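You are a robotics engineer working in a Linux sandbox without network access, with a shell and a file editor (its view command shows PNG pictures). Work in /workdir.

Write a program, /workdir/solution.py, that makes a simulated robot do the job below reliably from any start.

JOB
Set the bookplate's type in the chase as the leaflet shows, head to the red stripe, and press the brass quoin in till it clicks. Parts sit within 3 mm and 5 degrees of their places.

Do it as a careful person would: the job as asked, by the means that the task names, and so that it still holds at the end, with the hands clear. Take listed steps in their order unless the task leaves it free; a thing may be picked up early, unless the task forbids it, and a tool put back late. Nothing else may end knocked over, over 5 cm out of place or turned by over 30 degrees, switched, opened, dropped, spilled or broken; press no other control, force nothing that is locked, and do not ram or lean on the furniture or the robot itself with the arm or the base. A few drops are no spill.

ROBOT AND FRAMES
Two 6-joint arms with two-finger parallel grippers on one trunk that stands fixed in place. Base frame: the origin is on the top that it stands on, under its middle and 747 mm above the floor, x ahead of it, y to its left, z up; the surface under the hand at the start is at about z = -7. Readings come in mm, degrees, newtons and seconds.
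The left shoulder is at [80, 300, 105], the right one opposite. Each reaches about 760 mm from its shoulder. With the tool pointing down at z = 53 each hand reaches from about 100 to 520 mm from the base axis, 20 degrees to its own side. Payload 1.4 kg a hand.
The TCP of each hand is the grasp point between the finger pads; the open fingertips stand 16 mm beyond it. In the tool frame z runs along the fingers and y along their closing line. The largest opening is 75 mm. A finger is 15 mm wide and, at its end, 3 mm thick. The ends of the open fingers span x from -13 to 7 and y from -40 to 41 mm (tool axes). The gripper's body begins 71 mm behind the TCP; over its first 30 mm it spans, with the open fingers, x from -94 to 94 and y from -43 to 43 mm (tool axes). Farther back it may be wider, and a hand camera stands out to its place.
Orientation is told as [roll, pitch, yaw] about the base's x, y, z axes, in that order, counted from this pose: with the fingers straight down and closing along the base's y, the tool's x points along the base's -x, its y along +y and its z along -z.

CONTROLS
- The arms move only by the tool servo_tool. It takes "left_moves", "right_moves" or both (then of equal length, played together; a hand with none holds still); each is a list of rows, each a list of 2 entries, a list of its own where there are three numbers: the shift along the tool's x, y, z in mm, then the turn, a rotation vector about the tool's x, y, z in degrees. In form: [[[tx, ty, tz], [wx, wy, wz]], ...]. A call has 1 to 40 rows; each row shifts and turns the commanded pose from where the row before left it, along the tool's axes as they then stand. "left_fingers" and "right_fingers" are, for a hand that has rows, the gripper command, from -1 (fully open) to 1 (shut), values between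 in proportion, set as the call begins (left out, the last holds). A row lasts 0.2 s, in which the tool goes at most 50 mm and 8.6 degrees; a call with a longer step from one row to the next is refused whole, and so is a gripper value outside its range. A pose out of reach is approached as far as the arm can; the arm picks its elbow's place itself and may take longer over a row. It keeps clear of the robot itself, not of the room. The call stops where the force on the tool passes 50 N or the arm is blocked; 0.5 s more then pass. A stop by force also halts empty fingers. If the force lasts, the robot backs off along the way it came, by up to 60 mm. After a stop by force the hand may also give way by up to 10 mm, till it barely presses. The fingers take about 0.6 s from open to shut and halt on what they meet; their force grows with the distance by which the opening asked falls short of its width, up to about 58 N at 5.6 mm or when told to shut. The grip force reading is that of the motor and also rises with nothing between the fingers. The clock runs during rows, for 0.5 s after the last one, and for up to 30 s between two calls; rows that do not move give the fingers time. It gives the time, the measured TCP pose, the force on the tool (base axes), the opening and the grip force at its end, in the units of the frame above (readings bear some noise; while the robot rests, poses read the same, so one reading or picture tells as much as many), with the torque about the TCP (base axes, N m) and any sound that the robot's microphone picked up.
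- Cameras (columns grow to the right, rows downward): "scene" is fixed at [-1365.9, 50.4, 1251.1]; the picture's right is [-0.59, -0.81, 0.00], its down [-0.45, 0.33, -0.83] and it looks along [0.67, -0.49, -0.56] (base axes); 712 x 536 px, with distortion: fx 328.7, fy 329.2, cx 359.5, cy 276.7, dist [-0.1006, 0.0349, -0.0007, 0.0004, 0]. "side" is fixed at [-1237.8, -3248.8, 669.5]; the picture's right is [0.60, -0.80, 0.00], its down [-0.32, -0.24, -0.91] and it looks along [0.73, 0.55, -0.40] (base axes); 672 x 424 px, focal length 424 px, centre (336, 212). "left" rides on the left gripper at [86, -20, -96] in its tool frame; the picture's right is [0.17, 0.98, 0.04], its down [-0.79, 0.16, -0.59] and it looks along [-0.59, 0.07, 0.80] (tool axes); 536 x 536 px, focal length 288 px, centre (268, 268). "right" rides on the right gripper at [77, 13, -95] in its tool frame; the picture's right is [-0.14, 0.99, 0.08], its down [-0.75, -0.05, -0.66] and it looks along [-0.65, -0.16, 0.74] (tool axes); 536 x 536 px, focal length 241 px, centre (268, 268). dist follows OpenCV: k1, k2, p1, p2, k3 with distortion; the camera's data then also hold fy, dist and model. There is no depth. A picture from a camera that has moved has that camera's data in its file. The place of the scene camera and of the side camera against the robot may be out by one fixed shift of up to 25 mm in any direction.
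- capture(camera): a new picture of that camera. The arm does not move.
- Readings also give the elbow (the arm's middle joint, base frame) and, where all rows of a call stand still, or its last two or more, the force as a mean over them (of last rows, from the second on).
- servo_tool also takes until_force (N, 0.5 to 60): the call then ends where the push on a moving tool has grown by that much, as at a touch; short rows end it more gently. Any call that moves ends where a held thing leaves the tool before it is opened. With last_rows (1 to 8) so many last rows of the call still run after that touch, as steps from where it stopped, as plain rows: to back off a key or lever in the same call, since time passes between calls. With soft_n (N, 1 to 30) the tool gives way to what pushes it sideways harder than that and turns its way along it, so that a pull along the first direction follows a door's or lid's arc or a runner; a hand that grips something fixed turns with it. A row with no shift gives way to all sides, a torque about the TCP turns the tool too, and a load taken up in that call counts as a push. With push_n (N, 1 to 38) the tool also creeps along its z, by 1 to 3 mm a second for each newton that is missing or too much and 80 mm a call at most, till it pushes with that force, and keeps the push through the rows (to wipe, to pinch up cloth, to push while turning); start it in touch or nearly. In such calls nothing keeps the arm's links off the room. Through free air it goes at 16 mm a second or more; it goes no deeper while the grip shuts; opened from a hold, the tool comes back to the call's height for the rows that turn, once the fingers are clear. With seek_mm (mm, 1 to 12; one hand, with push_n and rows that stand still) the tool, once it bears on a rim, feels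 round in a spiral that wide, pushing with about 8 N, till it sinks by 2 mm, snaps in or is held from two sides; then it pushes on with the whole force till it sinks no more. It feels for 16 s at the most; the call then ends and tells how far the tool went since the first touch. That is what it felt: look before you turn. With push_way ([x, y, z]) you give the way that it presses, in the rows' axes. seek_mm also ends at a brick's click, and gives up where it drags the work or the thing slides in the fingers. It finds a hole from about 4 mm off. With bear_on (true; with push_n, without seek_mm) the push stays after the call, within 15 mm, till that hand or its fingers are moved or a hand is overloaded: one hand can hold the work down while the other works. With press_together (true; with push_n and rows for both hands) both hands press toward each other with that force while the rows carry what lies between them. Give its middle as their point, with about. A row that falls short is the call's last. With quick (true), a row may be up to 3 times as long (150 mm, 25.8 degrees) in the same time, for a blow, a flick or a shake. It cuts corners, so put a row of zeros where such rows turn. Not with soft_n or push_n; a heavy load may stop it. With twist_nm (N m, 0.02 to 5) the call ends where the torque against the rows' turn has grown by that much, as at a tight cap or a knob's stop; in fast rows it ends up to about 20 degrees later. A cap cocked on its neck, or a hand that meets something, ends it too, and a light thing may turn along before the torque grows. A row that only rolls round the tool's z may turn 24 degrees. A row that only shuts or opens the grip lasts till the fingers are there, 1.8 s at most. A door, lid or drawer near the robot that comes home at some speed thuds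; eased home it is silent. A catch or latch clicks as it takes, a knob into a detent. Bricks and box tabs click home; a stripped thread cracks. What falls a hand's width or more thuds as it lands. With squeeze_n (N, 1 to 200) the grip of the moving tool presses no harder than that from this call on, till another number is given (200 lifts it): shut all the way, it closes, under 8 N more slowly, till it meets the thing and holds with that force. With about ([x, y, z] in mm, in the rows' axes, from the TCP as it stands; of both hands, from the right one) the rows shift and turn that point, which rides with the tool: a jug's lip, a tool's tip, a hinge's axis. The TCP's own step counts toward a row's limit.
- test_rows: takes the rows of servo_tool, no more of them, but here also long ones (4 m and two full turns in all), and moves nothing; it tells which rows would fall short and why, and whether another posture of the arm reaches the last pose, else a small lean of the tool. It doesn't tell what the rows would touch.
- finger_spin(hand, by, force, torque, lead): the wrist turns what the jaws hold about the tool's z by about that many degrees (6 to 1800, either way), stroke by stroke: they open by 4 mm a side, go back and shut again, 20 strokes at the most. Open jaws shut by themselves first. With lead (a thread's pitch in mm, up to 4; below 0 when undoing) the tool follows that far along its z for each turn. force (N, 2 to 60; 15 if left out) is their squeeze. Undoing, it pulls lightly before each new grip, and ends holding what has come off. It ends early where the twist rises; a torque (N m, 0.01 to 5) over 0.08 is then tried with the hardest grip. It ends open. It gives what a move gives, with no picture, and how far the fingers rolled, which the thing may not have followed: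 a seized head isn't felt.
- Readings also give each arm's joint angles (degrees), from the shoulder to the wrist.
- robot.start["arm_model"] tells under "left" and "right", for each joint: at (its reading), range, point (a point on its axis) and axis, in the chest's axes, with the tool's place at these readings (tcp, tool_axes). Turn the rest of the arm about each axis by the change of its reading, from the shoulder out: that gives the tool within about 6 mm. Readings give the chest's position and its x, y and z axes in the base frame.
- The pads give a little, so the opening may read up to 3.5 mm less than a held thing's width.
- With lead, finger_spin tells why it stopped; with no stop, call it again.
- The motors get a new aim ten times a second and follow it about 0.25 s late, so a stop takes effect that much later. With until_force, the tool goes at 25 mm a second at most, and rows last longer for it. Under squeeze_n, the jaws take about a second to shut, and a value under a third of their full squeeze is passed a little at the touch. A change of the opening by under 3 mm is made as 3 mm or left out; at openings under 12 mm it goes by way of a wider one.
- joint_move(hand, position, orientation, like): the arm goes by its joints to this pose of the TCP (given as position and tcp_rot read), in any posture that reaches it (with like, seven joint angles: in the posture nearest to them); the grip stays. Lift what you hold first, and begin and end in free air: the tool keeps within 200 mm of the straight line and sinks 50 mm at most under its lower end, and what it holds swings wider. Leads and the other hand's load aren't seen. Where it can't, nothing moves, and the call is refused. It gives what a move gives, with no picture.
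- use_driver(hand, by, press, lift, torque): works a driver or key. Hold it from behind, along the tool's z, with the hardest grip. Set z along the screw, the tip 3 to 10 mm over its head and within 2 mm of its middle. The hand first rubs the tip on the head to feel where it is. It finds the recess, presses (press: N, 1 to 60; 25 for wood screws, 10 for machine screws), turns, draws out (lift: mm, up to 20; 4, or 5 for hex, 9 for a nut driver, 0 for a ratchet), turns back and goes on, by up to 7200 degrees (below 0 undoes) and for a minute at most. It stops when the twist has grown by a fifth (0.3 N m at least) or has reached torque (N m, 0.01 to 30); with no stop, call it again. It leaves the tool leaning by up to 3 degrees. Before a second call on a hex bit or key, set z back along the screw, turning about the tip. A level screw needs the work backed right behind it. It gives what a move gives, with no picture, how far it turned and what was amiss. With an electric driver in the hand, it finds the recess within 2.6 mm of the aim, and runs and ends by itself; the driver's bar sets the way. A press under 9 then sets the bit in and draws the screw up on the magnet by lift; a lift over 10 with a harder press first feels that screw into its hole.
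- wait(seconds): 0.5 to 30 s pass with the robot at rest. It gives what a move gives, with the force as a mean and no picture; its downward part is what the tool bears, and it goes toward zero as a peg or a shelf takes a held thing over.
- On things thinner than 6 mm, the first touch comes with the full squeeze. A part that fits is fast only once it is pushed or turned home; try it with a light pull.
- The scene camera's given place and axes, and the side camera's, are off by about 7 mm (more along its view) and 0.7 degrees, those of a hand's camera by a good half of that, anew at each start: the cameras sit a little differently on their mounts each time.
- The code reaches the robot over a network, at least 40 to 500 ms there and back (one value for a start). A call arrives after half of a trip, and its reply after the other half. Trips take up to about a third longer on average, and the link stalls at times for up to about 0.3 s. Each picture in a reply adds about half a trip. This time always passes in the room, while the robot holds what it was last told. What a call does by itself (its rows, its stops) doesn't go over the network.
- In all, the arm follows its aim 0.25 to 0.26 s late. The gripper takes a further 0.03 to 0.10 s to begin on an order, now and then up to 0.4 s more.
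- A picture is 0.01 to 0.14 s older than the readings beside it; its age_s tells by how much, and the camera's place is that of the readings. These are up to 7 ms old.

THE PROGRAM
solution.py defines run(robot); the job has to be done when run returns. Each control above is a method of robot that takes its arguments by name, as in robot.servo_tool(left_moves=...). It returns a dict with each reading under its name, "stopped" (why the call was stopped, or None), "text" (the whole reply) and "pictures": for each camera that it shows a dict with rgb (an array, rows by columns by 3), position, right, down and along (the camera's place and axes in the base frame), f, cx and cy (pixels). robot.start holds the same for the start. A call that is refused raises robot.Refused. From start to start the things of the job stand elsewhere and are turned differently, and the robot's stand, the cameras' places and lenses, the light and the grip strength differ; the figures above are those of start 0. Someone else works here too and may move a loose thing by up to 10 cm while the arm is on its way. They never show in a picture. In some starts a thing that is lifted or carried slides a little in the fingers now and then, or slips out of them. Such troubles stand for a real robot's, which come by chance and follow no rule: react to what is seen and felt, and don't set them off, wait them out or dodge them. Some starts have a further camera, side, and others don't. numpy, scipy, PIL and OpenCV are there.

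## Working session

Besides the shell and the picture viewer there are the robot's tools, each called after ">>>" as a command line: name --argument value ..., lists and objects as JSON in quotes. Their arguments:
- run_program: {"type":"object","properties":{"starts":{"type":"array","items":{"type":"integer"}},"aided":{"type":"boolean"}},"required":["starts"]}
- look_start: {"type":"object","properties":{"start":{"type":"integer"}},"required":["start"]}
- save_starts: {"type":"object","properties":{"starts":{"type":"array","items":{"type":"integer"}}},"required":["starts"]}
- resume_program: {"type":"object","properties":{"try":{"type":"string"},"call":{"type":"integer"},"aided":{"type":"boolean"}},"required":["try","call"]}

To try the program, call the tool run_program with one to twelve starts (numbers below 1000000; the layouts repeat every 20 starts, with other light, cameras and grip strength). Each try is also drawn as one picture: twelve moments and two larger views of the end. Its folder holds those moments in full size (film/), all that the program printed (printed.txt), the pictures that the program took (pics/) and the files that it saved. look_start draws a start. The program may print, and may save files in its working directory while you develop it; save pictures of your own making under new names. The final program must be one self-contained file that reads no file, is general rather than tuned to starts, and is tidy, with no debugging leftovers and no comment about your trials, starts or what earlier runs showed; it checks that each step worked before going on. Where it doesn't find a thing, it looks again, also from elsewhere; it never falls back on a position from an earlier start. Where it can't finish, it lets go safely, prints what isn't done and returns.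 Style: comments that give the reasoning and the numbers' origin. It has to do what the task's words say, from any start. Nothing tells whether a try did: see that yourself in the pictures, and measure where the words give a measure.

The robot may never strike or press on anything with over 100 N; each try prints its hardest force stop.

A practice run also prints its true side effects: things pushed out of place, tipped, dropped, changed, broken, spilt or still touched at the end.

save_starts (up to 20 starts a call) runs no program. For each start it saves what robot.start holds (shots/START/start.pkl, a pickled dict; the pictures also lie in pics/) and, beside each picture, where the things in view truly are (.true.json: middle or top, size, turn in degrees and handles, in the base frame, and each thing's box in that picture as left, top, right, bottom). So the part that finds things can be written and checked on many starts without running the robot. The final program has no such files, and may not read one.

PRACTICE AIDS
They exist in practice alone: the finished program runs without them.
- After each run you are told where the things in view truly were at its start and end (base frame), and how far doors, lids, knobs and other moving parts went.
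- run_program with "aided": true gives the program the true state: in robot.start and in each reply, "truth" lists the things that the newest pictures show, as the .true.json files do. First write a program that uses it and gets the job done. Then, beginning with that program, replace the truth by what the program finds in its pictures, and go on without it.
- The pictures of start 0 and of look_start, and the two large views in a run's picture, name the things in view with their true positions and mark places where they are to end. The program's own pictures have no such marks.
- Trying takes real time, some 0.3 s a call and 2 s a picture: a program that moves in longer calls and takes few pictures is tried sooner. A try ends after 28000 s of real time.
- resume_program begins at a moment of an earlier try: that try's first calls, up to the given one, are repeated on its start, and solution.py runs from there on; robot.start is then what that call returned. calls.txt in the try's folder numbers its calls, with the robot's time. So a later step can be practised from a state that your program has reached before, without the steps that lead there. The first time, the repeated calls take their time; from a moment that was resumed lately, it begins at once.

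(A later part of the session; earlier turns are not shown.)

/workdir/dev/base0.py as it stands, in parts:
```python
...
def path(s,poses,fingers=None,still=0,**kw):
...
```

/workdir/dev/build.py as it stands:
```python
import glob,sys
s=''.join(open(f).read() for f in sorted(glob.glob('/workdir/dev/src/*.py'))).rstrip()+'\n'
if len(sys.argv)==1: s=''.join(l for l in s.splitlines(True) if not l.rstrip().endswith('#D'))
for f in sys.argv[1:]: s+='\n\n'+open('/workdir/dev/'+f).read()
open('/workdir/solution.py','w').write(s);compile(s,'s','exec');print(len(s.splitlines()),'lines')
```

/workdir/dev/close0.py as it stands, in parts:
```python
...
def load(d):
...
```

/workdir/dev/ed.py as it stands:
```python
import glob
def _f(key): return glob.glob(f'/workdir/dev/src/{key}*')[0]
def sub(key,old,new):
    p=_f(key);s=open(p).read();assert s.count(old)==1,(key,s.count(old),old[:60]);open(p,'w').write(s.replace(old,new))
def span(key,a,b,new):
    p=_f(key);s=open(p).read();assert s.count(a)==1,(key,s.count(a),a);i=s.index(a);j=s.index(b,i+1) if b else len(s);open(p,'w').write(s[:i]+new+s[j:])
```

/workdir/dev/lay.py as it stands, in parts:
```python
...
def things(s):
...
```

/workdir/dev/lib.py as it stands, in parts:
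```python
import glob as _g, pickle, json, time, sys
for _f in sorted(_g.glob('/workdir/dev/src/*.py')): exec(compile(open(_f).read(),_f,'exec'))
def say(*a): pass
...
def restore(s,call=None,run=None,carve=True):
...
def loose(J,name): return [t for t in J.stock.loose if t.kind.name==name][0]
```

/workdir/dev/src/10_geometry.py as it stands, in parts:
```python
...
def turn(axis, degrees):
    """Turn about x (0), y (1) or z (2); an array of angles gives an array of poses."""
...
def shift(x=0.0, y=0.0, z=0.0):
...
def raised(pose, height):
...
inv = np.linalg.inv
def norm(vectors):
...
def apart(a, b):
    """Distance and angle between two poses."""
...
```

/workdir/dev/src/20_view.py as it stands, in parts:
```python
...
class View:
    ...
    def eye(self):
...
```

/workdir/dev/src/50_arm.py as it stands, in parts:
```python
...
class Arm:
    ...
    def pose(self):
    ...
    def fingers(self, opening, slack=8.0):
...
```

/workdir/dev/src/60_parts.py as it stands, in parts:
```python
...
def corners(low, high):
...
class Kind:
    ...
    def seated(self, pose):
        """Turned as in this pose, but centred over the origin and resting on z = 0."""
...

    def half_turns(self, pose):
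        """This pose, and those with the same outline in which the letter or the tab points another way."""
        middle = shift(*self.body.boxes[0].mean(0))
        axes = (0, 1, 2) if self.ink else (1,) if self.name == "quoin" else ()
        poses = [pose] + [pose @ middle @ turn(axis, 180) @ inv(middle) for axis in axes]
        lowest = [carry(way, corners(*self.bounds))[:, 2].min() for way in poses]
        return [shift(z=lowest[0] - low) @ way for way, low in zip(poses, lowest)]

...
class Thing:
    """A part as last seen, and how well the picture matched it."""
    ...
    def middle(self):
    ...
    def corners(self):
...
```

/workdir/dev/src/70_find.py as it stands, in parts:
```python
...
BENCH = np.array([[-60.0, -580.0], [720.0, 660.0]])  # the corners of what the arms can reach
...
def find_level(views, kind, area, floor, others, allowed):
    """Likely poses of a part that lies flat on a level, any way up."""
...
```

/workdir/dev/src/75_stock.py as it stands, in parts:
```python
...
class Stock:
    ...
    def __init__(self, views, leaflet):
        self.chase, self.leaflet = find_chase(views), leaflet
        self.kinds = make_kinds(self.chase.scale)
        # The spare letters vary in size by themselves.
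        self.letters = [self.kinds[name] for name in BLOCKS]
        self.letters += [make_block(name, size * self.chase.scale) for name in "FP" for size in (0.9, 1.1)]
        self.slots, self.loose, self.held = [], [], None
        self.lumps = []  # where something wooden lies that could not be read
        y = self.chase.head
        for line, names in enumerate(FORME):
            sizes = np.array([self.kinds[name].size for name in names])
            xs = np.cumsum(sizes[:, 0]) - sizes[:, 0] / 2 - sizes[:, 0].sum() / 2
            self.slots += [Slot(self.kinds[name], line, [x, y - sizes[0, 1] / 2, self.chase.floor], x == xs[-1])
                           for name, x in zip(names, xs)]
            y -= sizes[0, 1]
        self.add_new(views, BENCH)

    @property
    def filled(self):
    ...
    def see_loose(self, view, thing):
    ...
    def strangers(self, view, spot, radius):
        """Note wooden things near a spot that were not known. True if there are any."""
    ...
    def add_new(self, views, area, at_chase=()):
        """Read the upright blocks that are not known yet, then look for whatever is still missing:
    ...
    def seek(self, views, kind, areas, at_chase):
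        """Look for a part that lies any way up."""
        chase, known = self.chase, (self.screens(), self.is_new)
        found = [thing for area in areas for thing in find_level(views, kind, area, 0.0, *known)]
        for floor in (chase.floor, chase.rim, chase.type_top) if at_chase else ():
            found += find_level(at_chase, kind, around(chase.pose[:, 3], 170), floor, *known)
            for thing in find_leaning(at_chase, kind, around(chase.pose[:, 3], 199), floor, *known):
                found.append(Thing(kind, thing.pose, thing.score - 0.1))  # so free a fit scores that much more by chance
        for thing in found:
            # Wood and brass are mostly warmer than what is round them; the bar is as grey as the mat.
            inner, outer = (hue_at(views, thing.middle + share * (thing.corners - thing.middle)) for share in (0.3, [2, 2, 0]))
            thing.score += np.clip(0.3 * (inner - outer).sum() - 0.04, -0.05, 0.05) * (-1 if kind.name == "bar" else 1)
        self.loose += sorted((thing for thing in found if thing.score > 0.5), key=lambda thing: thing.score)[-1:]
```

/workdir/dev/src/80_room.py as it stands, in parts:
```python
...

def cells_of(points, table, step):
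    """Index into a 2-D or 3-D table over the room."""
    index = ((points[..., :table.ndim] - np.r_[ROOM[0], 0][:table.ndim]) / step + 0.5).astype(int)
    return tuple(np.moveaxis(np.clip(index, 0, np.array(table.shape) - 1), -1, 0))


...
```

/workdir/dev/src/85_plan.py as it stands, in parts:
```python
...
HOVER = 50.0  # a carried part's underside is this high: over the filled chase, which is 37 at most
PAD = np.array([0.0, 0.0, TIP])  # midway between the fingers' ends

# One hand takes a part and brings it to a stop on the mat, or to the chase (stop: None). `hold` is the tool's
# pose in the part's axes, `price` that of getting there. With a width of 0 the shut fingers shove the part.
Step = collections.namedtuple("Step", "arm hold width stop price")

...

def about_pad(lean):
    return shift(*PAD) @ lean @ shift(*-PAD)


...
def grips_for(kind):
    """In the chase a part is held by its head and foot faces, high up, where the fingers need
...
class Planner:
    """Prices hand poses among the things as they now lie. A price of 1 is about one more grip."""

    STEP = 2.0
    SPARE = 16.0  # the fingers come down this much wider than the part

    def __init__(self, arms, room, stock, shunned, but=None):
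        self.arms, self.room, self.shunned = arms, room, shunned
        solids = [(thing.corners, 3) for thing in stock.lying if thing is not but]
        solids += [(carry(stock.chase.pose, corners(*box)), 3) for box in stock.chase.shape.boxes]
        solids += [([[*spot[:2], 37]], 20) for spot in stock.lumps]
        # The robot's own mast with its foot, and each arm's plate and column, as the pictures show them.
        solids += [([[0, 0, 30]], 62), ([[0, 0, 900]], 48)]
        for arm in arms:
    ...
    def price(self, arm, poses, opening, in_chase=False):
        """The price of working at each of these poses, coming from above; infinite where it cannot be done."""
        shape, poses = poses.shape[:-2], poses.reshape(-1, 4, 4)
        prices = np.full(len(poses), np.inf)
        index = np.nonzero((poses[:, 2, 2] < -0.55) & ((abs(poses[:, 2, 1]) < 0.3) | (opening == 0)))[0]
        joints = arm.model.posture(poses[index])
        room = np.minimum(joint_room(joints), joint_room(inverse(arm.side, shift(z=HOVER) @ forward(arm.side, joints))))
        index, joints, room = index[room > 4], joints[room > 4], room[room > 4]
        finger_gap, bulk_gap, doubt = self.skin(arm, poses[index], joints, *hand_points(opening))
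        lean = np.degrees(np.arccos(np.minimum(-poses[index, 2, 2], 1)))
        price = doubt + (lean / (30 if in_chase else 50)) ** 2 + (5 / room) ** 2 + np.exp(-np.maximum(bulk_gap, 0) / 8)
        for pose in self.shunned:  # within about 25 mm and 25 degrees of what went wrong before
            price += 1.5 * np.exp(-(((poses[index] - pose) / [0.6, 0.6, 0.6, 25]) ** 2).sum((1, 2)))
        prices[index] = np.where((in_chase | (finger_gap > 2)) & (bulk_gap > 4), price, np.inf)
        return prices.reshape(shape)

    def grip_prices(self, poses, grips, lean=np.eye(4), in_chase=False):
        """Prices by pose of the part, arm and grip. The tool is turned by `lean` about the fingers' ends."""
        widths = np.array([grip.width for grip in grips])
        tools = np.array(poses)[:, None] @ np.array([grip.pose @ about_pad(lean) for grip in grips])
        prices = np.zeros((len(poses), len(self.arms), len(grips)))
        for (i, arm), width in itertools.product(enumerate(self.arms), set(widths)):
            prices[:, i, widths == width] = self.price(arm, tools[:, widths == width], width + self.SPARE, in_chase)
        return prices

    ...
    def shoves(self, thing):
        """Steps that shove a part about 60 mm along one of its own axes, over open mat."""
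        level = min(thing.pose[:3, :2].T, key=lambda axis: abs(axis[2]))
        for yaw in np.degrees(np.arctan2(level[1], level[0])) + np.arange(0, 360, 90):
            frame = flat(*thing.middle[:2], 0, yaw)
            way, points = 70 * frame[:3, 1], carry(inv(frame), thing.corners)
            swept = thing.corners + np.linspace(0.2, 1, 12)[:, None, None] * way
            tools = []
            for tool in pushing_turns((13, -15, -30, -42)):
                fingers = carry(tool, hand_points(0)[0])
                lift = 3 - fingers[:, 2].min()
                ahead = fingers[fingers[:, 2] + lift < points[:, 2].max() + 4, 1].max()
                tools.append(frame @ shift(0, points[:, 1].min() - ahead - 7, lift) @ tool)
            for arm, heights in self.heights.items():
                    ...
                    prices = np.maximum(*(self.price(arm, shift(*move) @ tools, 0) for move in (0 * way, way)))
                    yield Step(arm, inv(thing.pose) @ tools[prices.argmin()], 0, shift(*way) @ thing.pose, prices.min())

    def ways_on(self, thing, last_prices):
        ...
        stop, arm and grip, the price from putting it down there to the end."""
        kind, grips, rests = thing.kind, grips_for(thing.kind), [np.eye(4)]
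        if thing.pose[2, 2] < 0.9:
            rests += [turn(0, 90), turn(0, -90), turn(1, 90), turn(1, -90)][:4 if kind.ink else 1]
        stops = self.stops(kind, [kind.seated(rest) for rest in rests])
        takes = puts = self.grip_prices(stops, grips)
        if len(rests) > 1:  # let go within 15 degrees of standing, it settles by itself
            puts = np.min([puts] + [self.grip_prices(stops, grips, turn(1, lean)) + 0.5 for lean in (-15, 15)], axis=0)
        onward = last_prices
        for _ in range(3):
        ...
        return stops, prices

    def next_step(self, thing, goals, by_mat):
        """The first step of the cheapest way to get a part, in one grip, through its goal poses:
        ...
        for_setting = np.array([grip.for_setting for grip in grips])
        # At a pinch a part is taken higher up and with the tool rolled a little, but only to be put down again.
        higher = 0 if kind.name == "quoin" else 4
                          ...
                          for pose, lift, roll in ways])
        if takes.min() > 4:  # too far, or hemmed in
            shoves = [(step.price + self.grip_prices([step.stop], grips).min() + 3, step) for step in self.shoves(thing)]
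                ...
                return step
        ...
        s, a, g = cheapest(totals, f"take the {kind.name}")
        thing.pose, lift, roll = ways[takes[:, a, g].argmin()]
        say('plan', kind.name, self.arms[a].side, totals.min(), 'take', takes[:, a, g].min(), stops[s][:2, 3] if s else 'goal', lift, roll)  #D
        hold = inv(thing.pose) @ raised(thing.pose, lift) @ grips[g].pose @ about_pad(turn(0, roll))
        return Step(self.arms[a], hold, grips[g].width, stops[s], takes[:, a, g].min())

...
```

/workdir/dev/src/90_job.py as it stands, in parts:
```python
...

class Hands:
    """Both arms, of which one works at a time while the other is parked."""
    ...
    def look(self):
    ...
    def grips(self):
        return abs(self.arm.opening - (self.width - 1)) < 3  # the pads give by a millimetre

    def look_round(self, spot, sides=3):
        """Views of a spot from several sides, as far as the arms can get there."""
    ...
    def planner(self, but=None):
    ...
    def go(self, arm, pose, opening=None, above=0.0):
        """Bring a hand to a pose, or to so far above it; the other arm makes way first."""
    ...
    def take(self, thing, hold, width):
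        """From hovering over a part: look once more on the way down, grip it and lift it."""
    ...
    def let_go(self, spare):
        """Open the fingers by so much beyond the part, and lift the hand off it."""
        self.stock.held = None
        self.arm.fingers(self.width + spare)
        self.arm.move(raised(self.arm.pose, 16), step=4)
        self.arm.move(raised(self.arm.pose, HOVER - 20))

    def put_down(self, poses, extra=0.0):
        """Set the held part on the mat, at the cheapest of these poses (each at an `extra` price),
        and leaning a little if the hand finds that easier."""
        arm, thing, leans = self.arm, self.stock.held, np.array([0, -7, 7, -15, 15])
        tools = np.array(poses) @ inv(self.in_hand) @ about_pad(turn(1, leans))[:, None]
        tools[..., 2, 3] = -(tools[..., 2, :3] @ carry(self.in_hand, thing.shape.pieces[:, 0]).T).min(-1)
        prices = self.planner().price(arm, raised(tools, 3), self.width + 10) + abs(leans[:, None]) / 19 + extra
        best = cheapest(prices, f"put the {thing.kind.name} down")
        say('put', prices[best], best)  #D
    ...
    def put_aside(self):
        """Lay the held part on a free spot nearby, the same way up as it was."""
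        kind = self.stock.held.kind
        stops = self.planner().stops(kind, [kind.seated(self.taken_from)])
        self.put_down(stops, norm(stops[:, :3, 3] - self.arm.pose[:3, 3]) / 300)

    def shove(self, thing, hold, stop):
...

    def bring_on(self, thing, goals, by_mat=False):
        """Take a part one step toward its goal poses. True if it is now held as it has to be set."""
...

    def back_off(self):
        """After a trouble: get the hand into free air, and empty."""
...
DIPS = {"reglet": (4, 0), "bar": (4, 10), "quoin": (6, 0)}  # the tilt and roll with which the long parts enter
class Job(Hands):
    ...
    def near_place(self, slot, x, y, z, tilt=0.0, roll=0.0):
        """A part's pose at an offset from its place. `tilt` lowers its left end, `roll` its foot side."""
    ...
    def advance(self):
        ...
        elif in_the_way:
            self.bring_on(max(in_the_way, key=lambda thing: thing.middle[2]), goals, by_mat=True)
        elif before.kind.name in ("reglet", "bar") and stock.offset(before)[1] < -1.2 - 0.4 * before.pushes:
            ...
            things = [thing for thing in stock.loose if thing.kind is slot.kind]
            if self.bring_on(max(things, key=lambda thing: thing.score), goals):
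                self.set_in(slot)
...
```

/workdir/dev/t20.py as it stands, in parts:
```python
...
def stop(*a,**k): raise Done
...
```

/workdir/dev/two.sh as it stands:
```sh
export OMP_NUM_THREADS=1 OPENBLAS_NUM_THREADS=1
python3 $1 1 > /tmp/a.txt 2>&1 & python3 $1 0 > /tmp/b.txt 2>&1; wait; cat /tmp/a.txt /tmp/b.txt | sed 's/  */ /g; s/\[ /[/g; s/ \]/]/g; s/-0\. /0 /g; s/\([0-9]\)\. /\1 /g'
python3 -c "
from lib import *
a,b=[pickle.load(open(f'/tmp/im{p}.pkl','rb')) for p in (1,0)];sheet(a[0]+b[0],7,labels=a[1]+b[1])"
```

```bash
cd /workdir/dev && cat > /tmp/e.py <<'EOF'
import sys; sys.path.insert(0,'/workdir/dev')
from ed import *
sub('75','''        self.lumps = []  # where something wooden lies that could not be read
''','''        self.lumps = []  # where something wooden lies that could not be read
        self.spares = []  # those of them that were there at first, when no part was missing
''')
sub('75','''        self.add_new(views, BENCH)
''','''        self.add_new(views, BENCH)
        self.spares = [] if self.missing else list(self.lumps)
''')
sub('75','''        found = [thing for area in areas for thing in find_level(views, kind, area, 0.0, *known)]
''','''        found = [thing for area in areas for thing in find_level(views, kind, area, 0.0, *known)
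                 if not kind.ink or all(norm(thing.middle - spot) > 18 for spot in self.spares)]
''')
sub('60','''    def half_turns(self''','''    def stands(self):
        """The ways in which it can be put down, upright first. The hand can turn a part far only about the
        fingers' closing line, so one that lies on the wrong face is righted by way of a third."""
        turns = [(0, 0), (0, 90), (0, -90), (1, 90), (1, -90)][:3 if self.name == "quoin" else 5]
        return [self.seated(turn(*way)) for way in turns]

    def half_turns(self''')
sub('85','''# pose in the part's axes, `price` that of getting there. With a width of 0 the shut fingers shove the part.
Step = collections.namedtuple("Step", "arm hold width stop price")''','''# pose in the part's axes, `price` that of getting there. With an opening of 0 the shut fingers shove the part.
Step = collections.namedtuple("Step", "thing arm hold width opening stop price")''')
sub('85','yield Step(arm, inv(thing.pose) @ tools[prices.argmin()], 0, shift(*way) @ thing.pose, prices.min())',
 '''hold = inv(thing.pose) @ tools[prices.argmin()]
                    yield Step(thing, arm, hold, 0, 0, shift(*way) @ thing.pose, prices.min())''')
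sub('85','''    STEP = 2.0
    SPARE = 16.0  # the fingers come down this much wider than the part
''','''    STEP = 2.0
''')
sub('85','''PAD = np''','''SPARE = 16.0  # the fingers come down this much wider than the part
PAD = np''')
sub('85','def grip_prices(self, poses, grips, lean=np.eye(4), in_chase=False):','def grip_prices(self, poses, grips, lean=np.eye(4), spare=SPARE, in_chase=False):')
sub('85','width + self.SPARE, in_chase','width + spare, in_chase')
sub('85','''        kind, grips, rests = thing.kind, grips_for(thing.kind), [np.eye(4)]
        if thing.pose[2, 2] < 0.9:
            rests += [turn(0, 90), turn(0, -90), turn(1, 90), turn(1, -90)][:4 if kind.ink else 1]
        stops = self.stops(kind, [kind.seated(rest) for rest in rests])
''','''        grips, rests = grips_for(thing.kind), thing.kind.stands()[:1 if thing.pose[2, 2] > 0.9 else None]
        stops = self.stops(thing.kind, rests)
''')
span('85','''        # At a pinch a part''','''        if takes.min() > 4''','''        # At a pinch a part is taken higher up, with the tool rolled a little, or with the fingers barely open
        # (priced as tighter still, which uses up the margin round things); but only to be put down again.
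        most = 0 if kind.name == "quoin" else np.ptp(thing.corners[:, 2]) / 2 - 1.5
        ways = [(pose, min(lift, most), *way) for pose in [thing.pose, thing.pose @ turn(2, 180)][:1 + kind.either_way]
                for lift, *way in ((0, 0, SPARE, 0), (4, 0, SPARE, 0.5), (4, -12, SPARE, 1.5), (4, 12, SPARE, 1.5),
                                   (0, 0, 2, 2), (7, 0, 2, 3))]
        takes = np.array([self.grip_prices([raised(pose, lift)], grips, turn(0, roll), spare)[0]
                          + np.where(for_setting & (extra > 0), np.inf, extra) for pose, lift, roll, spare, extra in ways])
''')
sub('85','thing.pose, lift, roll = ways','thing.pose, lift, roll, spare, _ = ways')
sub('85',"'goal', lift, roll)","'goal', lift, roll, spare)")
sub('85','''        return Step(self.arms[a], hold, grips[g].width, stops[s], takes[:, a, g].min())''','''        width = grips[g].width
        return Step(thing, self.arms[a], hold, width, width + max(spare, 7), stops[s], takes[:, a, g].min())''')
span('90','    def bring_on(self','    def back_off','''    def plan(self, things, goals, by_mat):
        """The next step for the first of these parts that has one."""
        for thing in things[:-1]:
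            with contextlib.suppress(NoWay):
                return self.planner(but=thing).next_step(thing, goals, by_mat)
        return self.planner(but=things[-1]).next_step(things[-1], goals, by_mat)

    def bring_on(self, things, goals, by_mat=False):
        """Take one of these parts a step toward the goal poses. True if it is now held as it has to be set."""
        step = self.plan(things, goals, by_mat)
        if step.price > 2:  # perhaps only because little has been seen of the room there
            self.look_round(step.thing.middle, 2)
            step = self.plan(things, goals, by_mat)
        thing, before = step.thing, step.thing.pose
        self.go(step.arm, before @ step.hold, step.opening, above=hover_for(thing))
        view = self.look()
        self.stock.see_loose(view, thing)
        if self.stock.strangers(view, thing.middle, 100) or max(apart(before, thing.pose)) > 6:
            return False  # things lie otherwise than the plan had them
        if not step.opening:
            self.shove(thing, step.hold, step.stop)
            return False
        self.take(thing, step.hold, step.width)
        if step.stop is not None:
            self.put_down([step.stop])
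        return step.stop is None

''')
sub('90','self.bring_on(max(in_the_way, key=lambda thing: thing.middle[2]), goals, by_mat=True)','self.bring_on(sorted(in_the_way, key=lambda thing: -thing.middle[2]), goals, by_mat=True)')
sub('90','self.bring_on(max(things, key=lambda thing: thing.score), goals)','self.bring_on(sorted(things, key=lambda thing: -thing.score), goals)')
sub('90','''class Hands:''','''def hover_for(thing):
    """How far over its grip the hand is clear of a part; a strip on its end needs more than the others."""
    return max(HOVER, 0.75 * np.ptp(thing.corners[:, 2]))


class Hands:''')
sub('90','''        self.stock.held = None
        self.arm.fingers(self.width + spare)''','''        hover, self.stock.held = hover_for(self.stock.held), None
        self.arm.fingers(self.width + spare)''')
sub('90','raised(self.arm.pose, HOVER - 20)','raised(self.arm.pose, hover - 20)')
sub('90','''        """Lay the held part on a free spot nearby, the same way up as it was."""
        kind = self.stock.held.kind
        stops = self.planner().stops(kind, [kind.seated(self.taken_from)])
        self.put_down(stops, norm(stops[:, :3, 3] - self.arm.pose[:3, 3]) / 300)''','''        """Lay the held part on a free spot nearby, upright if the grip allows."""
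        kind = self.stock.held.kind
        stops = self.planner().stops(kind, kind.stands())
        self.put_down(stops, norm(stops[:, :3, 3] - self.arm.pose[:3, 3]) / 300 - 2 * stops[:, 2, 2])''')
sub('90','''        arm, thing, leans = self.arm, self.stock.held, np.array([0, -7, 7, -15, 15])
        tools = np.array(poses) @ inv(self.in_hand) @ about_pad(turn(1, leans))[:, None]
''','''        arm, thing, poses, leans = self.arm, self.stock.held, np.array(poses), np.array([0, -7, 7, -15, 15])
        tools = poses @ inv(self.in_hand) @ about_pad(turn(1, leans))[:, None]
''')
sub('90','''self.width + 10) + abs(leans[:, None]) / 19 + extra
''','''self.width + 10) + extra
        prices += abs(leans[:, None]) * lean_price(thing.kind, poses)
''')
sub('85','''        if len(rests) > 1:  # let go within 15 degrees of standing, it settles by itself
            puts = np.min([puts] + [self.grip_prices(stops, grips, turn(1, lean)) + 0.5 for lean in (-15, 15)], axis=0)
''','''        for lean in (-15, 15) if len(rests) > 1 else ():
            extra = abs(lean) * lean_price(thing.kind, stops)[:, None, None]
            puts = np.minimum(puts, self.grip_prices(stops, grips, turn(1, lean)) + extra)
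''')
sub('85','''def about_pad(lean):''','''def lean_price(kind, poses):
    """For each degree by which a part leans when it is let go. Up to 15 it settles by itself, unless it is tall."""
    return np.where(abs(poses[:, 2, :3]) @ kind.size < 50, 0.04, 100)


def about_pad(lean):''')
sub('80','''def cells_of''','''def cells_of''')
EOF
python3 /tmp/e.py; cat > t23.py <<'EOF'
from lib import *
import lib
part=int(sys.argv[1]);F=pickle.load(open(f'/tmp/found{part}.pkl','rb'));last=None
for i,(s,run,n,T) in F.items():
    if not T: continue
    lib.say=lambda *a:0
    if s!=last: R=restore(s,n,run).room;last=s
    J=restore(s,n,run,carve=False);J.room=R;K=J.stock;name,p=T[0];t=Thing(K.kinds[name],p,1);K.loose.append(t);sl=[x for x in K.slots if x.kind is t.kind][-1];out=[];lib.say=lambda *a:out.append(' '.join(str(np.round(x,1)) if not isinstance(x,str) else x for x in a));t0=time.time()
    try: st=J.plan([t],[J.near_place(sl,0,0,0),J.near_place(sl,3,-5,20,*DIPS.get(name,()))],True);out.append(str(st.stop[2,:3]))
    except Trouble as e: out.append(str(e))
    print(i,p[2,:3].round(1),*out,'%.0fs'%(time.time()-t0),flush=True)
EOF
bash two.sh t23.py
```

```text
0 [0 0 1.] shove bar inf inf no way was found to take the bar 0s
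1 [0 0 1.] plan B right 3.3 take 1.7 [220 60.] 4 12 16.0 [0 0 1.] 1s
2 [0 0 1.] plan S left 1.5 take 0.2 [260 50.] 0 0 16.0 [0 0 1.] 1s
3 [-1 0 0.] plan I left 4.7 take 0.2 [184.2 70.] 0 0 16.0 [-1 0 0.] 6s
4 [0.3 -0.1 1.] plan reglet right 2.0 take 0.4 [190 -20.] 0 0 16.0 [0 0 1.] 0s
6 [-0.3 0 0.9] plan star left 1.5 take 0.1 [140 90.] 0 0 16.0 [0 0 1.] 1s
7 [0 1 0.] plan reglet right 9.6 take 4.3 [265 -198.6] 2.9 0 2 [-1 0 0.] 3s
8 [0 0 1.] plan bar left 1.3 take 0.1 [140 90.] 0 0 16.0 [0 0 1.] 0s
9 [-0.1 0 1.] plan bar right 1.5 take 0.1 [130 -120.] 0 0 16.0 [0 0 1.] 0s
10 [0 -1 0.] plan star left 4.3 take 0.1 [310.8 126.2] 0 0 16.0 [0 -1 0.] 6s
11 [0 0 1.] plan E right 1.3 take 0.1 [290 -210.] 0 0 16.0 [0 0 1.] 1s
12 [0 0 1.] plan S right 2.9 take 1.7 [290 -210.] 4 -12 16.0 [0 0 1.] 1s
13 [0 0 1.] plan reglet right 1.5 take 0.2 [290 -210.] 0 0 16.0 [0 0 1.] 0s
30 [-0.2 0 1.] plan bar right 1.6 take 0.1 [170 -30.] 0 0 16.0 [0 0 1.] 0s
14 [0 0 1.] plan star right 3.0 take 1.6 [220 -20.] 4 -12 16.0 [0 0 1.] 1s
15 [0 0 -1.] plan S right 8.8 take 2.2 [226.2 -30.7] 0 0 16.0 [1 0 0.] 6s
16 [1 0 0.] plan E left 3.6 take 1.1 [300 -180.] 0 0 16.0 [0 0 1.] 7s
17 [-1 0 0.] plan I right 6.5 take 1.3 [213.8 -9.3] 4 0 16.0 [1 0 0.] 6s
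18 [0 1 -0.] plan reglet right 6.9 take 1.3 [229.2 -14.7] 3.2 0 16.0 [1 0 0.] 3s
19 [0.3 1 0.1] no way was found to take the quoin 3s
20 [0 0 -1.] plan X left 7.3 take 1.1 [325.7 109.9] 0 0 16.0 [-1 0 0.] 7s
21 [-0.1 0.5 0.9] shove reglet inf inf no way was found to take the reglet 3s
22 [0 0 1.] plan E right 1.5 take 0.2 [220 -70.] 0 0 16.0 [0 0 1.] 1s
23 [0 0 1.] plan star right 1.3 take 0.1 [220 -70.] 0 0 16.0 [0 0 1.] 1s
24 [0 0 1.] plan bar right 1.7 take 0.1 [220 -70.] 0 0 16.0 [0 0 1.] 0s
25 [-1 0 0.] plan S left 8.1 take 2.8 [190 -157.9] 0 0 16.0 [-1 0 0.] 7s
26 [0 0 1.] plan reglet left 1.6 take 0.1 [180 -90.] 0 0 16.0 [0 0 1.] 0s
27 [0 1 -0.] plan quoin right 4.6 take 0.1 [171.2 -74.7] 0 0 16.0 [0 -1 0.] 2s
28 [0 0 1.] plan bar left 1.9 take 0.3 [140 70.] 0 0 16.0 [0 0 1.] 0s
29 [0 0 1.] plan star right 1.4 take 0.1 [180 -90.] 0 0 16.0 [0 0 1.] 1s
```

```bash
cd /workdir/dev && cat > /tmp/e.py <<'EOF'
import sys; sys.path.insert(0,'/workdir/dev')
from ed import *
sub('85','index = np.nonzero((poses[:, 2, 2] < -0.55) & ((abs(poses[:, 2, 1]) < 0.3) | (opening == 0)))[0]','index = np.nonzero(poses[:, 2, 2] < -0.55)[0]')
sub('85','(0, 0, 2, 2), (7, 0, 2, 3))]','(0, 0, 2, 2), (7, 0, 2, 3), (6, -24, SPARE, 4), (6, 24, SPARE, 4))]')
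sub('90','return abs(self.arm.opening - (self.width - 1)) < 3  # the pads give by a millimetre','return -4 < self.arm.opening - self.width < 5  # the pads give a little; a part held aslant seems wider')
EOF
python3 /tmp/e.py; sed -i 's/    if not T: continue/    if not T or i not in (0,19,21,7): continue/' t23.py; bash two.sh t23.py; cd ..; python3 dev/build.py dbg.py;  python3 dev/lint.py | grep undefined
```

```text
0 [0 0 1.] shove bar inf inf no way was found to take the bar 0s
7 [0 1 0.] plan reglet right 9.6 take 4.3 [270 140.1] 2.9 0 2 [-1 0 0.] 4s
19 [0.3 1 0.1] no way was found to take the quoin 3s
21 [-0.1 0.5 0.9] shove reglet inf 4.7 plan reglet right 6.6 take 4.7 [480 -330.] 6 -24 16.0 [0 0 1.] 3s
2400 lines
```

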